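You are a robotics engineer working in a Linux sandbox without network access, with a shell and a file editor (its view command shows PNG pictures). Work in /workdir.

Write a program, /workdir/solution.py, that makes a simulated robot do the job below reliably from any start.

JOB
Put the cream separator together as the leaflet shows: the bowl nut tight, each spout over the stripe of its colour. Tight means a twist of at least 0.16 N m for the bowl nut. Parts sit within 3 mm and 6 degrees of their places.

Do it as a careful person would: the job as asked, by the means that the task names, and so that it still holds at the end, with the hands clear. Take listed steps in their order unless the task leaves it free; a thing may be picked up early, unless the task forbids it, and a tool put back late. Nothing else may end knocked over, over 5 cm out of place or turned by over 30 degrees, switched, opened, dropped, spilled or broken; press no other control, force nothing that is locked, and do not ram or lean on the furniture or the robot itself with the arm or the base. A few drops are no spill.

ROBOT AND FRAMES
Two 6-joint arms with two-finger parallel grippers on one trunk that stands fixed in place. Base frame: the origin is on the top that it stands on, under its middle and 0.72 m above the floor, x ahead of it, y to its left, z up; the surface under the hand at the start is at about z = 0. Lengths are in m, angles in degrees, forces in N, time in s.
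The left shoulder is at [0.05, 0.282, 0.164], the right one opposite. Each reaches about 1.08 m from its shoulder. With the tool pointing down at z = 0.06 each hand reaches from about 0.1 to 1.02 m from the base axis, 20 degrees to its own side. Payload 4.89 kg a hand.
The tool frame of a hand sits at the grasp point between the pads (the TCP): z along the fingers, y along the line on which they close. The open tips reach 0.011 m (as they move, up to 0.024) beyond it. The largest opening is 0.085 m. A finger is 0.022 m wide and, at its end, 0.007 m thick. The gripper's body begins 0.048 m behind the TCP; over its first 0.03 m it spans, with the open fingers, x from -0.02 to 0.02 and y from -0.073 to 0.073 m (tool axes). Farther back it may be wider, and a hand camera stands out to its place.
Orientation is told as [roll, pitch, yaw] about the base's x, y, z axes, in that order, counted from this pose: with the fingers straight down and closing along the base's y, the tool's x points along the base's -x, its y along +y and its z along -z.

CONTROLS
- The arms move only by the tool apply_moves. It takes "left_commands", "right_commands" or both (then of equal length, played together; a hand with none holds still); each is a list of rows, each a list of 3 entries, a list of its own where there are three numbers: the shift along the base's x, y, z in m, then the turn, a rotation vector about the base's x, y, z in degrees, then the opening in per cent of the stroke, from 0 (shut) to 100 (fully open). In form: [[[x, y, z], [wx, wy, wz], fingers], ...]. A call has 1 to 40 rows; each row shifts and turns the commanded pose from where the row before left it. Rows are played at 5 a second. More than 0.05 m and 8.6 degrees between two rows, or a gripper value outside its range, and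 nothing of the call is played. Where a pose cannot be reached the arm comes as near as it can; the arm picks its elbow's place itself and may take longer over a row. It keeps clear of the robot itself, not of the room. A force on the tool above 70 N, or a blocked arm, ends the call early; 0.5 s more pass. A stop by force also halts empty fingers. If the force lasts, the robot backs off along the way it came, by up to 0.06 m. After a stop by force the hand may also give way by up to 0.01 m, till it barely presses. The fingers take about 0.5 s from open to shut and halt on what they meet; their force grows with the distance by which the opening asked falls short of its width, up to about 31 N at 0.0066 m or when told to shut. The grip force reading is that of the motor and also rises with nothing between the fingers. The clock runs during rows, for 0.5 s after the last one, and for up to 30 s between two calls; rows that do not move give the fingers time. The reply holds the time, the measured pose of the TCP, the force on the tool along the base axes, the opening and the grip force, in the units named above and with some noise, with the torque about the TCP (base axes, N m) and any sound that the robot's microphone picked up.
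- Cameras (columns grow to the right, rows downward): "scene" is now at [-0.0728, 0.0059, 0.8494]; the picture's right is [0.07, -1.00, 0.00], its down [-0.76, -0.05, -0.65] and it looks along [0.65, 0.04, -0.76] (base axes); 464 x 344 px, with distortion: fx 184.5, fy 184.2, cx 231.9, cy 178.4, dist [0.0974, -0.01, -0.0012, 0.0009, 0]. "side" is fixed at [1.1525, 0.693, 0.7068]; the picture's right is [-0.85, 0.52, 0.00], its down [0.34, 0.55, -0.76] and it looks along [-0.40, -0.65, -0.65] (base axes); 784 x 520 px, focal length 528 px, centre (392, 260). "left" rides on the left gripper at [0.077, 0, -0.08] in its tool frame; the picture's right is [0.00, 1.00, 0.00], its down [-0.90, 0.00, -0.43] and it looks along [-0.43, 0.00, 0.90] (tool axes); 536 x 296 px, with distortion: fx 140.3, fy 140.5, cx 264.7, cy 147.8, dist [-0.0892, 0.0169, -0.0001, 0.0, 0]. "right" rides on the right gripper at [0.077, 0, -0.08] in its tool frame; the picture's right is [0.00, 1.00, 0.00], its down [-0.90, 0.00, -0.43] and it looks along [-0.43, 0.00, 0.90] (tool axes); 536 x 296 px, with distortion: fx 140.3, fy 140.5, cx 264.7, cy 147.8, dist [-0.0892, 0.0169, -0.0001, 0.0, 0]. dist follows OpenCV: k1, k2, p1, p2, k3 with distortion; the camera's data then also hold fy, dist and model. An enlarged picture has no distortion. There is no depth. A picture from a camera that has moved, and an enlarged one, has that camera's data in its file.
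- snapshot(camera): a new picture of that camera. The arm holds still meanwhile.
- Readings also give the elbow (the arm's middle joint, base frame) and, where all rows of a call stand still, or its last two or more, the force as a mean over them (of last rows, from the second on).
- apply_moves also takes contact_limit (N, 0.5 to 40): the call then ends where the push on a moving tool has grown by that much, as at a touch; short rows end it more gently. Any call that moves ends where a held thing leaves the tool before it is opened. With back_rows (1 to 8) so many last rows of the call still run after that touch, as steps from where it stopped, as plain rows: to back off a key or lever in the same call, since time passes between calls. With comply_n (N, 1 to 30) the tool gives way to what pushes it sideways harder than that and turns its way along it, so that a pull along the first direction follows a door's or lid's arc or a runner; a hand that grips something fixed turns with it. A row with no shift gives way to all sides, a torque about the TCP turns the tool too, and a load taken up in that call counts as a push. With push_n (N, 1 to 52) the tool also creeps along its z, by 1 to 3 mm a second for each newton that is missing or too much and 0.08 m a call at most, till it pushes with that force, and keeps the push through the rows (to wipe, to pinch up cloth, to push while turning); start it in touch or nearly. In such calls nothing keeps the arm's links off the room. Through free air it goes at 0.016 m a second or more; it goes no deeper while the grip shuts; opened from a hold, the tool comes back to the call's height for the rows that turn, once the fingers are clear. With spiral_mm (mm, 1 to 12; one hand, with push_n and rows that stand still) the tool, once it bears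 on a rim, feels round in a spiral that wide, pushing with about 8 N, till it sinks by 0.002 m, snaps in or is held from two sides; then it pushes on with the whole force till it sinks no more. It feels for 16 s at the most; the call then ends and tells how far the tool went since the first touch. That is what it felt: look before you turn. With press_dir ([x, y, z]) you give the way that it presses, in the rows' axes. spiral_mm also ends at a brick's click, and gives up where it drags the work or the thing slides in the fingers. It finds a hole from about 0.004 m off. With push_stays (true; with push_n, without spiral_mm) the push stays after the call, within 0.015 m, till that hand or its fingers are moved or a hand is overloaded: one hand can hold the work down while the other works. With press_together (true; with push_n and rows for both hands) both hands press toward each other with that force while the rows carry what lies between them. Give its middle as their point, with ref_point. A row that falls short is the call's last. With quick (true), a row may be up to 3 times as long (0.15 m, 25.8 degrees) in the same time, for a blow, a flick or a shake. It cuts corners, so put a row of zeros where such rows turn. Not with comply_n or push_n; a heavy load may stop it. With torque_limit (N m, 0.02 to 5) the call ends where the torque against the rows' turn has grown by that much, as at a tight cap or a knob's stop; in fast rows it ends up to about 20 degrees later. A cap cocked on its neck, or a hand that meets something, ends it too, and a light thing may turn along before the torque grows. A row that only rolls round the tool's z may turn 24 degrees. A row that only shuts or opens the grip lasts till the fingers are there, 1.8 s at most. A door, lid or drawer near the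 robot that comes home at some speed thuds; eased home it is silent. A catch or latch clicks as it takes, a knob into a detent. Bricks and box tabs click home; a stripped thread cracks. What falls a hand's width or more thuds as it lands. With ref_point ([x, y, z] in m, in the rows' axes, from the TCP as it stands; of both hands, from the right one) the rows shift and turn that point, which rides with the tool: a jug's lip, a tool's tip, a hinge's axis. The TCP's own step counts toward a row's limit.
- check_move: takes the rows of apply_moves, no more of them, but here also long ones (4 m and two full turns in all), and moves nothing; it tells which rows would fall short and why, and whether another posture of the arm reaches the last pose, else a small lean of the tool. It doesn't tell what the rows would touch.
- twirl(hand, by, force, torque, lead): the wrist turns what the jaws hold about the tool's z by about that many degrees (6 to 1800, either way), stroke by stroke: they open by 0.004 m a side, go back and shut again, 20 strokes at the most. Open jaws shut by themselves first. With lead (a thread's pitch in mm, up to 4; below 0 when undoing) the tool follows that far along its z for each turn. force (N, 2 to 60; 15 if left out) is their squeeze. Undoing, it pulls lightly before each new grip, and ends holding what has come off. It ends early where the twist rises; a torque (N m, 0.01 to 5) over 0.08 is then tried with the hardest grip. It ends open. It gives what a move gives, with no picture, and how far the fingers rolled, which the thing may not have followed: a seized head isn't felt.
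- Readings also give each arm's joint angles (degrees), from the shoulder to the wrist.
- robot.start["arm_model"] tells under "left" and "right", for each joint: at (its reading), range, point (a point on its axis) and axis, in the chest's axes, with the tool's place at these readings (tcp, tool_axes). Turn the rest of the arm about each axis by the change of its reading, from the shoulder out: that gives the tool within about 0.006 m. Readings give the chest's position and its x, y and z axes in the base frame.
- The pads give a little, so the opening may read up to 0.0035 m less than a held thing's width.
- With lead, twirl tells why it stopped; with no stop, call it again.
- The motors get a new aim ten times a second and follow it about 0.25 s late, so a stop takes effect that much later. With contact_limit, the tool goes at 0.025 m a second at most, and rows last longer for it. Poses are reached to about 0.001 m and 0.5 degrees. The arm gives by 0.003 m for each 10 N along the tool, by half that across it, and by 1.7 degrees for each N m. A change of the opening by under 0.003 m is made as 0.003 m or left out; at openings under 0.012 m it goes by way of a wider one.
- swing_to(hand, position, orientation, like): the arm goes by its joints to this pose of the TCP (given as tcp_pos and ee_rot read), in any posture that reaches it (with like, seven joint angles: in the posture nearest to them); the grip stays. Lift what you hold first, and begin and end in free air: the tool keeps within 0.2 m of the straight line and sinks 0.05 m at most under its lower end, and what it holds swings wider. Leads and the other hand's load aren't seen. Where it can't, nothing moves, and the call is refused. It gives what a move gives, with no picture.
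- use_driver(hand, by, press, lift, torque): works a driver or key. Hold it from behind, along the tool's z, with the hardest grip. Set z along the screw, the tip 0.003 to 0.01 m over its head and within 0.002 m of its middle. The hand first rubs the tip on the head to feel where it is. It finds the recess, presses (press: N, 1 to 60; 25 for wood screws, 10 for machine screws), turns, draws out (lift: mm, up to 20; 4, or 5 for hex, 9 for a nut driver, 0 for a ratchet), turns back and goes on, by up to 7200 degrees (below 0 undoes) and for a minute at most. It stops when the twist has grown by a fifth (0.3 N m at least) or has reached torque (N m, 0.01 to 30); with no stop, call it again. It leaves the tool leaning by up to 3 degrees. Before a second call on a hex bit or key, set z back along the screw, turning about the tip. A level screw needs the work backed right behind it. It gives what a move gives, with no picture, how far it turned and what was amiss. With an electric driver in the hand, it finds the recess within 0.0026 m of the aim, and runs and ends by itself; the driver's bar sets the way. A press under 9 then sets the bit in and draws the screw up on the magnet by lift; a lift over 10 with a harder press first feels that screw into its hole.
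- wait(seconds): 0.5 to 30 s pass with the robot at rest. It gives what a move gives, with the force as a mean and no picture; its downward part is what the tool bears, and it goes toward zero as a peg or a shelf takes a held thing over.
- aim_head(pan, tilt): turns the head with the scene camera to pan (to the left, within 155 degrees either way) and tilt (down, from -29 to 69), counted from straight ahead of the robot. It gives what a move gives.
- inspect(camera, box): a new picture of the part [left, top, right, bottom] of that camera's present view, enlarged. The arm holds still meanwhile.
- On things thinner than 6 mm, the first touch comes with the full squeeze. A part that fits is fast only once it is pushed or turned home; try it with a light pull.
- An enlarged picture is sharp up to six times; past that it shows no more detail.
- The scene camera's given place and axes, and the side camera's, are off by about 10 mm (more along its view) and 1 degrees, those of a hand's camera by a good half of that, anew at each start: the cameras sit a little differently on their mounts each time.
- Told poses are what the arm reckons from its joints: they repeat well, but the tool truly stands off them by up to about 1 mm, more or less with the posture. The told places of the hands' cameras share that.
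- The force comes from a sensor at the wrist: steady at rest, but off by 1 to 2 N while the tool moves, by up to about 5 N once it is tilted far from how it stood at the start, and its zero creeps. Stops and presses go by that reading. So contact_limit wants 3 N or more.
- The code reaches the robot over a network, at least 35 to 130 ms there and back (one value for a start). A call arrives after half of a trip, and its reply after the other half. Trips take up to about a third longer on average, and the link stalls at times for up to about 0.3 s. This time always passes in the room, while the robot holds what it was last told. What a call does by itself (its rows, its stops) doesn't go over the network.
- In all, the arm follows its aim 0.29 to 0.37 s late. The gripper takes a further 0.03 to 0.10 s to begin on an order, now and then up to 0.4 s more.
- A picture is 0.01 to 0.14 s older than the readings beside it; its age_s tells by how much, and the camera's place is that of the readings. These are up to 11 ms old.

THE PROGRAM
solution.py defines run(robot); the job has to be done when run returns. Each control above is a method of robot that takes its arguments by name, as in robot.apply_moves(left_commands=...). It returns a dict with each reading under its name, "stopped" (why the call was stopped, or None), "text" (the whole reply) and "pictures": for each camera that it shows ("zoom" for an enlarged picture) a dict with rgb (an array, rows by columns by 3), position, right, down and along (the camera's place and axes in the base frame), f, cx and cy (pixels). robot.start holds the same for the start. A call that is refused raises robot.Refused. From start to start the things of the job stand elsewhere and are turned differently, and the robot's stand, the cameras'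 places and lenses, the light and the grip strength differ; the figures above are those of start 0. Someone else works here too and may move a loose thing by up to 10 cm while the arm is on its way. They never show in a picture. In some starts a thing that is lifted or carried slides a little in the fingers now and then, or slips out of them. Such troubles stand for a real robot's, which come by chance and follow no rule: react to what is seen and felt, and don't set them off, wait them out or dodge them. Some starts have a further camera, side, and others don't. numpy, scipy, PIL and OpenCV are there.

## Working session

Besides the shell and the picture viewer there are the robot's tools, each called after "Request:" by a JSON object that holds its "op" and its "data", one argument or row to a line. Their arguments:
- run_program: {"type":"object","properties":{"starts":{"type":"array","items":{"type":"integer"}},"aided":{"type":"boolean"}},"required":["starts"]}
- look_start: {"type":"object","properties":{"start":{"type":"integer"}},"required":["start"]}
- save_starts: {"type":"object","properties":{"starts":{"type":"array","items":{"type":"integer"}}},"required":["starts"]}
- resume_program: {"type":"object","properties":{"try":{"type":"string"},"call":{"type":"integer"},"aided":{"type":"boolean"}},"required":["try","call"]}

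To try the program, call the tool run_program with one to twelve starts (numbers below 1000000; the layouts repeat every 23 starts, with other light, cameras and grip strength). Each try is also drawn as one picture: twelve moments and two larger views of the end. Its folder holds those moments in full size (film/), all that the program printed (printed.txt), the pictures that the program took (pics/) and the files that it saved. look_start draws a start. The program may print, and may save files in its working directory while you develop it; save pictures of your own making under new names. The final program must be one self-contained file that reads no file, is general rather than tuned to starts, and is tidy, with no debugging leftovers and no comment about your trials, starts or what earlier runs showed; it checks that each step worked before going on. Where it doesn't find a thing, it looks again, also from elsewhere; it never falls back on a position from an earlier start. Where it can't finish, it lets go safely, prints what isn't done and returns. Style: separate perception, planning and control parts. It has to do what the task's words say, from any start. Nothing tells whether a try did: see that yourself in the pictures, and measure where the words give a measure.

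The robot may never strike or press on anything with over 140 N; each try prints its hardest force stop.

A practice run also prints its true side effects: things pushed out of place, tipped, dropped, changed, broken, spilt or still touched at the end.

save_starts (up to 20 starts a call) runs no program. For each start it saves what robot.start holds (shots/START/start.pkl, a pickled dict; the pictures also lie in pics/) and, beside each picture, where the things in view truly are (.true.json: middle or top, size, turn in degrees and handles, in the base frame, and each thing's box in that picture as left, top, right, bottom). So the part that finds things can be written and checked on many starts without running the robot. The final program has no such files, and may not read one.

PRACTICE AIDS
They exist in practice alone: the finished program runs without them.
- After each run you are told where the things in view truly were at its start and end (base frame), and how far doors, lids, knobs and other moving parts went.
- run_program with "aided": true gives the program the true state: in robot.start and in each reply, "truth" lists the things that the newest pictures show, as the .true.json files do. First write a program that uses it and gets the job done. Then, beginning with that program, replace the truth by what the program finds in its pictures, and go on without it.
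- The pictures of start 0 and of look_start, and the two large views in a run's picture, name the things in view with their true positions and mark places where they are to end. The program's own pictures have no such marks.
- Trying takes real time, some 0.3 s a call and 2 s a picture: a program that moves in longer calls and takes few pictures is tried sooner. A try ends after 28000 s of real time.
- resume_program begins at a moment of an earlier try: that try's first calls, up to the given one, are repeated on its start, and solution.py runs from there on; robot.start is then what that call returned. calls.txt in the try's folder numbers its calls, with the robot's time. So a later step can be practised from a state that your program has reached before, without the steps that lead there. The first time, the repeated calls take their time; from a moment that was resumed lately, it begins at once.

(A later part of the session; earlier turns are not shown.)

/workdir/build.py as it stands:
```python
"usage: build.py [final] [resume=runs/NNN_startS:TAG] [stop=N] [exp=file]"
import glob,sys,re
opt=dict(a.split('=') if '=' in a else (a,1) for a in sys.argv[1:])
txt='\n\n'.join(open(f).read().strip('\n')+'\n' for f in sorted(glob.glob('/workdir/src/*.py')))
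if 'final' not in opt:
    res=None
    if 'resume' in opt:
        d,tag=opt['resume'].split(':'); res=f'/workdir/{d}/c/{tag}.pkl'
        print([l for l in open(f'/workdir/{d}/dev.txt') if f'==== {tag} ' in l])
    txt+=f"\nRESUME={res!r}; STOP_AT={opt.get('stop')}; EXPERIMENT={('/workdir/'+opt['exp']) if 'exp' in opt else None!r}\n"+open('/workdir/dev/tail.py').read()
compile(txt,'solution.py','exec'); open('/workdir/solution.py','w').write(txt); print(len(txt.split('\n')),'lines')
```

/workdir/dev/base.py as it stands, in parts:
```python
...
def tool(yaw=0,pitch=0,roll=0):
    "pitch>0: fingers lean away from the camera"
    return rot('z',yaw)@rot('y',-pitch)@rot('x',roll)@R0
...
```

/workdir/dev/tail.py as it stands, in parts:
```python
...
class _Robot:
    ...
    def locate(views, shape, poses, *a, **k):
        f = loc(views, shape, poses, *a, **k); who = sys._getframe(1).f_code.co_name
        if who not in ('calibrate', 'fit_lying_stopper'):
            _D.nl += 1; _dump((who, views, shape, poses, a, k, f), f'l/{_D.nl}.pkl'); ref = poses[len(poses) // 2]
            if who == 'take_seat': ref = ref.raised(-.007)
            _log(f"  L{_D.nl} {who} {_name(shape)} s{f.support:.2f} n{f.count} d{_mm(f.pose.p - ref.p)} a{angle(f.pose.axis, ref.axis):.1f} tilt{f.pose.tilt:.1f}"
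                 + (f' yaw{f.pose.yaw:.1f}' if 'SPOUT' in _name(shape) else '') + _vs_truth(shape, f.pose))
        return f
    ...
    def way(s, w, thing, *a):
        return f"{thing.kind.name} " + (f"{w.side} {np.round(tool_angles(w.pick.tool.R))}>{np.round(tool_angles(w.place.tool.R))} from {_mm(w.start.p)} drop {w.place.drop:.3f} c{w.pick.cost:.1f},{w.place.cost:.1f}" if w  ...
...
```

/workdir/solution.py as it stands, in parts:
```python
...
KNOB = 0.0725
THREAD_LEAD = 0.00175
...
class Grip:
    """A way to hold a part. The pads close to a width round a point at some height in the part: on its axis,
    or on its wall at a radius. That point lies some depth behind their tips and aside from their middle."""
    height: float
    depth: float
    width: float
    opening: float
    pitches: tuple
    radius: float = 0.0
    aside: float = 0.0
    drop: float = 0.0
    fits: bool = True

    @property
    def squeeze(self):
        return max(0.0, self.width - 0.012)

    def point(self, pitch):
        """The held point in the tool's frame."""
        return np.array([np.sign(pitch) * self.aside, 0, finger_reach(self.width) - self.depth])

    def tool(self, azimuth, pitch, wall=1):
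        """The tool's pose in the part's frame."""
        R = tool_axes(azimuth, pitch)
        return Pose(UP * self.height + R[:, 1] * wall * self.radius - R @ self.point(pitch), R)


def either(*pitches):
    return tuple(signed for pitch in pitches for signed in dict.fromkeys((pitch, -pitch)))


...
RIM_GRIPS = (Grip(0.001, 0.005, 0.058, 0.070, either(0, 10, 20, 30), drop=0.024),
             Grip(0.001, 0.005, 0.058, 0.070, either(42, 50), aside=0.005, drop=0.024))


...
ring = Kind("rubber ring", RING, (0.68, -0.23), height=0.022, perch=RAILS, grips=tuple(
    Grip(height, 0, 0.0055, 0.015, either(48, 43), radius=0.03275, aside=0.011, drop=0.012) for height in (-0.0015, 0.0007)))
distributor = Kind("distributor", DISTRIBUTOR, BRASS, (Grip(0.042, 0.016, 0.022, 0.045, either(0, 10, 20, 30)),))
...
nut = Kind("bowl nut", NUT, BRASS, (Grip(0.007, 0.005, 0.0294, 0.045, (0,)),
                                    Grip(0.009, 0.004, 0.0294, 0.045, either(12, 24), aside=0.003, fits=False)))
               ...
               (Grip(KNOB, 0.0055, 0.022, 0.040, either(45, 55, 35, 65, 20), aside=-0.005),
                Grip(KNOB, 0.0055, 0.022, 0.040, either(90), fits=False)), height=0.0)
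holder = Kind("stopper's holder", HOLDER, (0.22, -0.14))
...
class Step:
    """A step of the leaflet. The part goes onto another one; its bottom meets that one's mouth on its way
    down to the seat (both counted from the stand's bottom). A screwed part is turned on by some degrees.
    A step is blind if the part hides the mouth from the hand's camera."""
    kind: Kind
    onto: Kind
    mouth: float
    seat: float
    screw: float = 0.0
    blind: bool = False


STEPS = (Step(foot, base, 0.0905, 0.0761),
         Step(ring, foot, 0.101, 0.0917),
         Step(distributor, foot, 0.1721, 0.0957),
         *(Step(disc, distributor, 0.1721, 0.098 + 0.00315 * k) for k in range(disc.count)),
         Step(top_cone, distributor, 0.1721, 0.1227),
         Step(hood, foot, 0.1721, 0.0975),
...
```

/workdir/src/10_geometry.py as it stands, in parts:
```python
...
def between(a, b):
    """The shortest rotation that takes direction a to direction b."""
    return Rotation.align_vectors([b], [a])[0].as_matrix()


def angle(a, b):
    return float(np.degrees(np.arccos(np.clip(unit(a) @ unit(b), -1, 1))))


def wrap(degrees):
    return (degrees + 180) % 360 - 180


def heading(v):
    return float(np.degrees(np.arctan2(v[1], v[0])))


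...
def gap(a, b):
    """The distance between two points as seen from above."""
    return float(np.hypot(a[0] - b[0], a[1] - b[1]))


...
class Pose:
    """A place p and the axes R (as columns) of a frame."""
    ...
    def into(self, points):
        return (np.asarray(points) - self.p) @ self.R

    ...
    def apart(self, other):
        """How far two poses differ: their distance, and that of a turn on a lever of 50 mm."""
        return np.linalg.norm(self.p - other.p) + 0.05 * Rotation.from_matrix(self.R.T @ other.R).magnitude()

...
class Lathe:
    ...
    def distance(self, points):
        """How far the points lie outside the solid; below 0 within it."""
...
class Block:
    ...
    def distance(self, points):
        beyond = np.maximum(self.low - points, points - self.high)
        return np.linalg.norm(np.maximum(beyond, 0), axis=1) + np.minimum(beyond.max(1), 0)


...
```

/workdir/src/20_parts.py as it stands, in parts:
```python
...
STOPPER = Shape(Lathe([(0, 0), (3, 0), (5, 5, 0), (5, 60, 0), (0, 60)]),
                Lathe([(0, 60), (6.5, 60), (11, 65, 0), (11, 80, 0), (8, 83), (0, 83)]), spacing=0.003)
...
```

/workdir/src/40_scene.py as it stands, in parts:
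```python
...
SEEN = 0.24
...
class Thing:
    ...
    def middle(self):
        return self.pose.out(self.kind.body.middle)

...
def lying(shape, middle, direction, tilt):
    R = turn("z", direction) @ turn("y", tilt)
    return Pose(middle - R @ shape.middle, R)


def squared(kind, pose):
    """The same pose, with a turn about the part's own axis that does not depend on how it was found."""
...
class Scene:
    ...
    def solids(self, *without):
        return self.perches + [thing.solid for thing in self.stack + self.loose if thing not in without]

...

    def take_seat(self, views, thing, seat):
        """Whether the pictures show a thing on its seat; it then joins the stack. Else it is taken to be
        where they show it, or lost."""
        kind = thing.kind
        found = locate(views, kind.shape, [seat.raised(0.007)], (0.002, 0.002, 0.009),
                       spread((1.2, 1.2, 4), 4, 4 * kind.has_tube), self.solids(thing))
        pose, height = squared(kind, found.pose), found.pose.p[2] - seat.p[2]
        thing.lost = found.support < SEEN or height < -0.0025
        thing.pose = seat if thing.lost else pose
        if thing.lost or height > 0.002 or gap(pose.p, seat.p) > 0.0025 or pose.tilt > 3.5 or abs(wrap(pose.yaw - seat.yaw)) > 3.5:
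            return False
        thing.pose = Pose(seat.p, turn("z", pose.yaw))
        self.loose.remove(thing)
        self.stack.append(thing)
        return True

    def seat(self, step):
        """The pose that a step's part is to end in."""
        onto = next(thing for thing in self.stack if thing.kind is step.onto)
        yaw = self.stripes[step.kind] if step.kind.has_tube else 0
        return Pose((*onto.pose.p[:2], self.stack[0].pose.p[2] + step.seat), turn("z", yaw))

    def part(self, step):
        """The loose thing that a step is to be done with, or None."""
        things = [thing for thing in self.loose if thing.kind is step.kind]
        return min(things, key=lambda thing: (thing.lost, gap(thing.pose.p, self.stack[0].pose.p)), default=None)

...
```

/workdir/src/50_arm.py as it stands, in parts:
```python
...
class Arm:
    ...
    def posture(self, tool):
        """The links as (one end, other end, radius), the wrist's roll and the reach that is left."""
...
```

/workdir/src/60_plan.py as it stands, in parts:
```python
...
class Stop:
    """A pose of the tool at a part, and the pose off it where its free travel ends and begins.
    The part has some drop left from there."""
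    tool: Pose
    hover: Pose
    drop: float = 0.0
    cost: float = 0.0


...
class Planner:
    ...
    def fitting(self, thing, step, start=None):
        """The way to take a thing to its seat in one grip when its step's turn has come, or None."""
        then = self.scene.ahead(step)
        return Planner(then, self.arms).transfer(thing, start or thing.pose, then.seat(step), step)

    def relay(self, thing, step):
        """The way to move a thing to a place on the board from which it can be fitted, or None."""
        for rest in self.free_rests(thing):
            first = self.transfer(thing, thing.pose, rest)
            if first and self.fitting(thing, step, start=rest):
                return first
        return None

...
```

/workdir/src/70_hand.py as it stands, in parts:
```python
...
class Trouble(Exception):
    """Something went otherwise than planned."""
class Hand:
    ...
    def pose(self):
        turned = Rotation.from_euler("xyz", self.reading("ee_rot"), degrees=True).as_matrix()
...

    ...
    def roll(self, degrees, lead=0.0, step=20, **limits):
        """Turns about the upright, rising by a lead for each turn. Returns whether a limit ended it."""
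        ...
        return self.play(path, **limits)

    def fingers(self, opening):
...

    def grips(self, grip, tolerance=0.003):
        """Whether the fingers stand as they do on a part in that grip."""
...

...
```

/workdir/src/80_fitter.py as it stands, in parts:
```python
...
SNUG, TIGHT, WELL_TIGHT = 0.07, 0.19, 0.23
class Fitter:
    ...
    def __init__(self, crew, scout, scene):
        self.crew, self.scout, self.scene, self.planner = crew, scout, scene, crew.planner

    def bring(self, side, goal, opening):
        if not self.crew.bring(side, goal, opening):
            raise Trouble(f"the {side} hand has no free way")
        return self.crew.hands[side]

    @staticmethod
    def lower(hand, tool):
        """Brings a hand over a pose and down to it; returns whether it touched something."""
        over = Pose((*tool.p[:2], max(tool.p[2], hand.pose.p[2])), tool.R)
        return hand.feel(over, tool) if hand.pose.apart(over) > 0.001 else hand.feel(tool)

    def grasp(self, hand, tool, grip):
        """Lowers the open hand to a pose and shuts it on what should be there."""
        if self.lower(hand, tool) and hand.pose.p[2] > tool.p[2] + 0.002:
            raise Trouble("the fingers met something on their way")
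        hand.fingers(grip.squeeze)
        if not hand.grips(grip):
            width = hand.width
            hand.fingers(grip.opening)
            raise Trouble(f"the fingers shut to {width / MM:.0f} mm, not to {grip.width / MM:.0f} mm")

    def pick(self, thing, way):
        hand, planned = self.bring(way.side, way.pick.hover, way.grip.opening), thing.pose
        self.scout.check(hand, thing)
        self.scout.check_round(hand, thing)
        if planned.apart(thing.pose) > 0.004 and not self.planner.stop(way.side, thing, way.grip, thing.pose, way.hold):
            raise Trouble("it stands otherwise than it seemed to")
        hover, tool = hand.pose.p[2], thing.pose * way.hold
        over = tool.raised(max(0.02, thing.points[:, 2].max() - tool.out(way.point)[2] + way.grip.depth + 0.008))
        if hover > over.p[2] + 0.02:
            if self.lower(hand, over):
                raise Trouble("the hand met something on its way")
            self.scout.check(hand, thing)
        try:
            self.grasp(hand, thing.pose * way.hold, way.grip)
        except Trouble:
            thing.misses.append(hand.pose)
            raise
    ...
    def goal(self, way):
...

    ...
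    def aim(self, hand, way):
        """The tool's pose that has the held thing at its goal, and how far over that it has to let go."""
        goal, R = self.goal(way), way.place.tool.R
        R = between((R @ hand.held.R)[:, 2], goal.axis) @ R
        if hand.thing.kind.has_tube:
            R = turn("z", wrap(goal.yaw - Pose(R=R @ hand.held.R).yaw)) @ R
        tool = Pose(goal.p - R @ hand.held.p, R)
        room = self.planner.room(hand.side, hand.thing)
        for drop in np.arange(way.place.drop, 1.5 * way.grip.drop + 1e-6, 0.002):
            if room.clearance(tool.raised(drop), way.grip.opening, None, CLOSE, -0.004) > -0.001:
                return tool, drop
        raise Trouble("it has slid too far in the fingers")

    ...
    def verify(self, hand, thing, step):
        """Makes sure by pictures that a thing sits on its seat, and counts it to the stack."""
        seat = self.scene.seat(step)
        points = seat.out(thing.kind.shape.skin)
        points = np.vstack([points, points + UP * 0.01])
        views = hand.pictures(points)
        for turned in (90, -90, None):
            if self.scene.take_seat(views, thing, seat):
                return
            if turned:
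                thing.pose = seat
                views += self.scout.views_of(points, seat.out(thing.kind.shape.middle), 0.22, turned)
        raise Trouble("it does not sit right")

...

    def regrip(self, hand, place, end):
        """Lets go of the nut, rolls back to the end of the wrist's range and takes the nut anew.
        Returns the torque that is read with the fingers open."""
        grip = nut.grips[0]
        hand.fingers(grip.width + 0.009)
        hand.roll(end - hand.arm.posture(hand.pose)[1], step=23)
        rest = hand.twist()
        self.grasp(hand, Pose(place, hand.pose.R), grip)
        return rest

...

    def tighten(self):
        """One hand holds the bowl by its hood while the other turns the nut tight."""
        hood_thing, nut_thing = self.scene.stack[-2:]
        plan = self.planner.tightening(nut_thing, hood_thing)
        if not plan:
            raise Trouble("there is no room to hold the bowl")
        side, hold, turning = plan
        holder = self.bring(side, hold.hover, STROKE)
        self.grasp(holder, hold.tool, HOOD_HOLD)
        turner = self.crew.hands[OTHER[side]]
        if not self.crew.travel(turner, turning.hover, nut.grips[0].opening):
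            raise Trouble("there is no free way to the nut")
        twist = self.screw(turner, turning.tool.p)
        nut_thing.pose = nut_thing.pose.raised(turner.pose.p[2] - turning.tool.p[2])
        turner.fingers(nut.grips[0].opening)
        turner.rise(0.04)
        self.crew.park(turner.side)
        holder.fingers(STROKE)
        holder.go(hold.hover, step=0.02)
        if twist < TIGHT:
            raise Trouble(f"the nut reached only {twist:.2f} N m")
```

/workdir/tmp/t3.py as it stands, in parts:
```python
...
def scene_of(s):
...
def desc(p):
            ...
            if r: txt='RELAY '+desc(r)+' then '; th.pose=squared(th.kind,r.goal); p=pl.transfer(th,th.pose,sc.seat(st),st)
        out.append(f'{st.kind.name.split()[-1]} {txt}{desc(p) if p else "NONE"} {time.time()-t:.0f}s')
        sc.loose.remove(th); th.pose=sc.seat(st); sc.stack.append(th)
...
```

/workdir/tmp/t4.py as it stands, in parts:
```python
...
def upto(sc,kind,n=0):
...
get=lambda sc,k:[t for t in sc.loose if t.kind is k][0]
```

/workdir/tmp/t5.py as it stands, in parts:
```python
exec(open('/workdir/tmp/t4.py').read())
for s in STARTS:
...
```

```bash
cd /workdir && cat > tmp/sub.py <<'EOF'
def sub(f,a,b,n=1):
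    p=f'/workdir/src/{f}'; s=open(p).read(); assert s.count(a)>=1,(f,a); open(p,'w').write(s.replace(a,b) if n==0 else s.replace(a,b,n))
def cut(f,a,b,new):
    p=f'/workdir/src/{f}'; s=open(p).read(); i=s.index(a); j=s.index(b,i) if b else len(s); open(p,'w').write(s[:i]+new+s[j:])
EOF
python3 - <<'EOF'
exec(open('/workdir/tmp/sub.py').read())
sub('25_job.py','''or on its wall at a radius. That point lies some depth behind their tips and aside from their middle."""''',
'''or on its wall at a radius. That point lies some depth behind their tips and aside from their middle.
    The part may be let go up to some drop over its place, and lean by some slack in degrees."""''')
sub('25_job.py','''    drop: float = 0.0
''','''    drop: float = 0.0
    slack: float = 0.0
''')
sub('25_job.py','''             Grip(0.001, 0.005, 0.058, 0.070, either(42, 50), aside=0.005, drop=0.024))
''','''             Grip(0.001, 0.005, 0.058, 0.070, either(42, 50), aside=0.005, drop=0.024),
             Grip(0.001, 0.0012, 0.058, 0.068, (0,), drop=0.024))
''')
sub('25_job.py','''    Grip(height, 0, 0.0055, 0.015, either(48, 43), radius=0.03275, aside=0.011, drop=0.012) for height in (-0.0015, 0.0007)))''',
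'''    Grip(height, 0, 0.0055, 0.015, either(48, 43), radius=0.03275, aside=0.011, drop=0.012, slack=4)
    for height in (-0.0015, 0.0003)))''')
sub('25_job.py','''                Grip(KNOB, 0.0055, 0.022, 0.040, either(90), fits=False)), height=0.0)''',
'''                Grip(KNOB, 0.0055, 0.022, 0.036, either(90, 75, 105), fits=False),
                Grip(0.044, 0.003, 0.010, 0.024, either(90, 70, 110), fits=False)), height=0.0)''')
sub('25_job.py','''    A step is blind if the part hides the mouth from the hand's camera."""''','''    A step is blind if the part hides the mouth from the hand's camera. A seated part may seem too high by some doubt."""''')
sub('25_job.py','''    blind: bool = False
''','''    blind: bool = False
    doubt: float = 0.002
''')
sub('25_job.py','Step(ring, foot, 0.101, 0.0917)','Step(ring, foot, 0.101, 0.0917, doubt=0.005)')
sub('40_scene.py','def take_seat(self, views, thing, seat):','def take_seat(self, views, thing, step):')
sub('40_scene.py','''        kind = thing.kind
        found = locate(views, kind.shape, [seat.raised''','''        kind, seat = thing.kind, self.seat(step)
        found = locate(views, kind.shape, [seat.raised''')
sub('40_scene.py','''        thing.lost = found.support < SEEN or height < -0.0025
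        thing.pose = seat if thing.lost else pose
        if thing.lost or height > 0.002 or gap(pose.p, seat.p) > 0.0025 or pose.tilt > 3.5 or abs(wrap(pose.yaw - seat.yaw)) > 3.5:
            return False
''','''        thing.lost = found.support < SEEN or height < -0.0025
        thing.pose = seat if thing.lost else pose
        askew = max(pose.tilt, abs(wrap(pose.yaw - seat.yaw)))
        if thing.lost or height > step.doubt or gap(pose.p, seat.p) > 0.002 or askew > 3.5:
            return False
''')
sub('80_fitter.py','self.scene.take_seat(views, thing, seat)','self.scene.take_seat(views, thing, step)')
sub('80_fitter.py','''        R = between((R @ hand.held.R)[:, 2], goal.axis) @ R
''','''        axis = (R @ hand.held.R)[:, 2]
        share = max(0.0, 1 - way.grip.slack / max(angle(axis, goal.axis), 0.001))
        R = between(axis, axis + share * (goal.axis - axis)) @ R
''')
sub('80_fitter.py','CLOSE, -0.004) > -0.001:','CLOSE, -0.004) > -0.002:')
cut('80_fitter.py','    def regrip(','    def tighten(','''    @staticmethod
    def wind_back(hand, end):
        """Lets go of the nut and rolls back to the end of the wrist's range."""
        hand.fingers(nut.grips[0].width + 0.009)
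        hand.roll(end - hand.arm.posture(hand.pose)[1], step=23)

    def screw(self, hand, place):
        """Turns the nut down stroke by stroke, and on till it is tight. Returns the torque that it reached."""
        end, snug = hand.arm.roll_range - 10, False
        for _ in range(16):
            self.wind_back(hand, end)
            rest = hand.twist() if snug else 0.0
            self.grasp(hand, Pose(place, hand.pose.R), nut.grips[0])
            for _ in range(14) if snug else ():
                hand.roll(-10, THREAD_LEAD)
                twist = hand.twist() - rest
                if twist > WELL_TIGHT:
                    break
            if snug and twist > SNUG:
                return twist
            snug = hand.roll(-end - hand.arm.posture(hand.pose)[1], THREAD_LEAD, torque_limit=SNUG)
            place = (*place[:2], hand.pose.p[2])
        raise Trouble("the nut turns without getting tight")

''')
sub('80_fitter.py','''        if self.lower(hand, tool) and hand.pose.p[2] > tool.p[2] + 0.002:''','''        if hand.pose.apart(tool) > 0.0008 and self.lower(hand, tool) and hand.pose.p[2] > tool.p[2] + 0.002:''')
EOF
sed -n '/def take_seat/,/return True/p' src/40_scene.py; grep -n "Mz" runs/018_start*/dev.txt | grep "t (" | awk '{print $1,$5,$6,$NF,$(NF-1)}' | head -40
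```

```text
    def take_seat(self, views, thing, step):
        """Whether the pictures show a thing on its seat; it then joins the stack. Else it is taken to be
        where they show it, or lost."""
        kind, seat = thing.kind, self.seat(step)
        found = locate(views, kind.shape, [seat.raised(0.007)], (0.002, 0.002, 0.009),
                       spread((1.2, 1.2, 4), 4, 4 * kind.has_tube), self.solids(thing))
        pose, height = squared(kind, found.pose), found.pose.p[2] - seat.p[2]
        thing.lost = found.support < SEEN or height < -0.0025
        thing.pose = seat if thing.lost else pose
        askew = max(pose.tilt, abs(wrap(pose.yaw - seat.yaw)))
        if thing.lost or height > step.doubt or gap(pose.p, seat.p) > 0.002 or askew > 3.5:
            return False
        thing.pose = Pose(seat.p, turn("z", pose.yaw))
        self.loose.remove(thing)
        self.stack.append(thing)
        return True
runs/018_start0/dev.txt:410: 8t (721.2,-10.1,206.4) Mz0.02 -0.2]
runs/018_start0/dev.txt:426: 16t (721.1,-9.8,205.6) Mz0.01 -0.1]
runs/018_start0/dev.txt:432: 16t (720.8,-10.4,204.1) Mz0.01 -0.3]
runs/018_start0/dev.txt:438: 16t (721.7,-9.9,203.0) Mz0.01 0.1]
runs/018_start0/dev.txt:444: 16t (721.0,-10.5,201.2) Mz0.01 -0.3]
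runs/018_start0/dev.txt:450: 16t (721.3,-10.2,199.6) Mz0.01 0.0]
runs/018_start0/dev.txt:456: 16t (720.8,-10.3,199.2) Mz0.01 2.9]
runs/018_start0/dev.txt:462: 16t (721.5,-9.8,198.6) STOP Mz-0.09
runs/018_start2/dev.txt:357: 8t (720.8,-110.7,206.3) Mz0.05 0.3]
runs/018_start2/dev.txt:372: 16t (721.2,-110.5,206.7) Mz0.06 0.2]
runs/018_start2/dev.txt:378: 16t (720.8,-110.6,205.3) Mz0.06 2.7]
runs/018_start2/dev.txt:384: 16t (721.3,-110.3,204.1) Mz0.06 3.0]
runs/018_start2/dev.txt:390: 16t (720.8,-110.9,202.2) Mz0.05 0.4]
runs/018_start2/dev.txt:396: 16t (721.8,-110.1,201.2) Mz0.01 -0.1]
runs/018_start2/dev.txt:402: 16t (721.2,-110.3,199.5) Mz0.03 0.5]
runs/018_start2/dev.txt:408: 16t (720.7,-110.5,199.1) STOP Mz-0.04
runs/018_start9/dev.txt:467: 8t (770.5,-209.0,206.0) Mz0.04 0.6]
runs/018_start9/dev.txt:482: 16t (768.4,-210.1,206.1) Mz0.05 2.2]
runs/018_start9/dev.txt:488: 16t (767.2,-209.7,204.8) Mz0.02 0.2]
runs/018_start9/dev.txt:494: 16t (768.6,-209.8,203.3) Mz0.03 0.1]
runs/018_start9/dev.txt:500: 16t (768.7,-209.9,202.4) Mz0.02 0.5]
runs/018_start9/dev.txt:506: 16t (768.8,-209.9,201.3) Mz0.02 0.6]
runs/018_start9/dev.txt:512: 16t (768.6,-210.0,200.0) Mz0.02 1.5]
runs/018_start9/dev.txt:518: 16t (770.6,-209.4,199.4) STOP Mz-0.1
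```

```bash
cd /workdir && grep -h take_seat runs/018_*/dev.txt | awk '{print $5,$6,$8,$10,$11}' | sort -s -k1,1 | awk '{printf "%s ", $0; if (NR%3==0) print ""}'; python3 build.py; cat > tmp/t6.py <<'EOF'
"Monte-Carlo of the steps after tightening with random stopper poses"
import sys; a=sys.argv[1:]
exec(open('/workdir/tmp/t4.py').read())
rng=np.random.default_rng(int(a[0]))
for k in range(int(a[1])):
    s=int(rng.choice(STARTS)); sc,pl=scene_of(s); B=sc.stack[0].pose.p; th=get(sc,stopper)
    if k or a[0]!='1':
      while True:
        m=B*[1,1,0]+[rng.uniform(-.17,-.08),rng.uniform(-.04,.27),.019]; th.pose=lying(STOPPER,m,rng.uniform(0,360),84)
        if min(sh.distance(p.into(th.points)).min() for sh,p in sc.solids(th))>.012: break
    else: s=18; sc,pl=scene_of(s); B=sc.stack[0].pose.p; th=get(sc,stopper)
    o=[f'{s} {np.round((th.middle-B)[:2]*1000)} {heading(th.pose.axis):.0f}:']; upto(sc,milk_spout); t=time.time()
    for st in STEPS[14:]:
        for s2 in STEPS[STEPS.index(st)+1:]:
            x=sc.part(s2)
            if not pl.fitting(x,s2):
                r=pl.relay(x,s2); o.append(f'[{STEPS.index(st)} {x.kind.name} {r and desc(r)}]')
                if r: x.pose=squared(x.kind,r.goal)
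        x=sc.part(st); p=pl.fitting(x,st)
        if not p:
            r=pl.relay(x,st); o.append(f'RELAY {x.kind.name} {r and desc(r)}')
            if r: x.pose=squared(x.kind,r.goal); p=pl.fitting(x,st)
        if not p: o.append(f'FAIL {x.kind.name}')
        sc.loose.remove(x); x.pose=sc.seat(st); sc.stack.append(x)
    print(*o,p and desc(p),f'{time.time()-t:.0f}s',flush=True)
EOF
nohup nice python3 tmp/t6.py 1 40 > tmp/o1.txt 2>&1 &
```

```text
CHAMBER s0.81 d(0.0,-0.8,-0.3) tilt0.3  CHAMBER s0.57 d(0.5,-0.4,-1.9) tilt0.4  CHAMBER s0.70 d(0.6,-0.2,0.0) tilt0.0  
CREAM_SPOUT s0.61 d(0.0,-0.2,0.4) tilt0.2 yaw89.3 CREAM_SPOUT s0.50 d(0.9,0.4,-0.5) tilt0.1 yaw90.0 CREAM_SPOUT s0.63 d(-0.1,-0.1,0.7) tilt0.2 yaw90.8 
DISC s0.82 d(0.4,0.5,0.6) tilt0.4 | DISC s0.76 d(-0.5,-0.5,0.9) tilt0.3 | DISC s0.65 d(-0.2,-0.2,1.4) tilt0.8 | 
DISC s0.83 d(-0.2,0.1,-0.3) tilt0.2 | DISC s0.65 d(-1.1,-0.2,1.2) tilt0.5 | DISC s0.83 d(-0.2,0.1,0.2) tilt0.1 | 
DISC s0.69 d(-0.7,0.1,1.2) tilt0.3 | DISC s0.68 d(0.4,-0.6,0.7) tilt0.1 | DISC s0.77 d(-0.2,0.2,0.2) tilt0.1 | 
DISC s0.84 d(0.7,0.0,0.0) tilt0.2 | DISC s0.81 d(0.8,-0.6,-0.4) tilt0.1 | DISC s0.74 d(0.1,-0.3,-0.3) tilt0.2 | 
DISC s0.83 d(0.3,-0.5,-0.6) tilt0.3 | DISC s0.81 d(-0.8,0.5,-0.5) tilt0.4 | DISC s0.86 d(0.1,-0.2,-0.6) tilt0.5 | 
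DISC s0.87 d(0.2,-0.6,-0.5) tilt0.4 | DISC s0.76 d(-0.6,0.3,-0.4) tilt0.2 | DISC s0.52 d(-1.2,-0.1,1.2) tilt0.7 | 
DISC s0.67 d(-1.0,0.4,1.4) tilt1.1 | DISC s0.70 d(0.6,-0.3,0.2) tilt0.2 | DISC s0.72 d(-0.5,-0.4,-0.2) tilt0.0 | 
DISC s0.71 d(-0.3,0.4,-0.9) tilt0.1 | DISC s0.61 d(-1.2,-0.3,1.0) tilt0.8 | DISC s0.78 d(0.4,-0.4,-0.7) tilt0.3 | 
DISTRIBUTOR s0.78 d(0.2,0.1,1.4) tilt0.4 | DISTRIBUTOR s0.68 d(1.1,0.2,1.1) tilt0.5 | DISTRIBUTOR s0.68 d(-0.5,0.1,0.7) tilt0.3 | 
FLOAT s0.85 d(-0.2,0.1,-0.6) tilt0.3  FLOAT s0.71 d(0.1,-0.7,-1.7) tilt0.2  FLOAT s0.76 d(0.1,0.0,-0.3) tilt0.2  
FOOT s0.64 d(0.1,0.3,-0.7) tilt0.2 | FOOT s0.62 d(-0.5,-0.1,-0.1) tilt0.3 | FOOT s0.55 d(0.0,0.1,-0.5) tilt0.2 | 
HOOD s0.85 d(0.9,-0.5,-2.5) tilt0.3 | HOOD s0.76 d(1.5,-0.3,-0.0) tilt0.2 | HOOD s0.79 d(1.0,0.0,-1.3) tilt0.1 | 
MILK_SPOUT s0.77 d(0.6,0.4,-0.8) tilt0.4 yaw-89.6 MILK_SPOUT s0.74 d(-0.5,0.3,-1.0) tilt0.6 yaw-89.9 MILK_SPOUT s0.76 d(-0.9,-0.4,0.8) tilt0.2 yaw-89.1 
NUT s0.79 d(0.4,-0.7,-1.0) tilt0.2  NUT s0.80 d(0.3,-0.8,-1.7) tilt0.1  NUT s0.74 d(1.2,0.2,-1.9) tilt0.5  
RING s0.88 d(-0.1,-0.3,4.6) tilt2.8 | RING s0.74 d(0.0,-0.5,0.6) tilt0.5 | RING s0.92 d(-0.8,0.3,2.0) tilt1.0 | 
RING s0.44 d(0.4,-0.1,3.5) tilt1.7 | RING s0.50 d(0.6,0.9,0.8) tilt1.2 | RING s0.88 d(0.3,0.2,0.9) tilt2.0 | 
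STOPPER s0.71 d(0.4,-1.3,-0.3) tilt0.2 | STOPPER s0.47 d(-0.3,0.3,0.2) tilt0.2 | STOPPER s0.63 d(1.0,-0.1,0.1) tilt0.5 | 
TANK s0.77 d(-0.0,0.5,0.1) tilt0.3 | TANK s0.58 d(0.2,-0.2,-0.1) tilt0.2 | TANK s0.75 d(0.1,0.2,0.1) tilt0.2 | 
TOP_CONE s0.79 d(0.1,1.1,-0.8) tilt0.3 | TOP_CONE s0.74 d(0.1,0.6,-0.5) tilt0.5 | TOP_CONE s0.75 d(0.1,0.1,-1.0) tilt0.4 | 
2070 lines
```

```bash
cd /workdir && python3 - <<'EOF'
exec(open('/workdir/tmp/sub.py').read())
sub('40_scene.py',"thing.lost = found.support < SEEN or height < -0.0025","thing.lost = found.support < SEEN or height < (-0.0018 if self.stack[-1].kind is kind else -0.005)")
EOF
python3 build.py
```

```text
2070 lines
```

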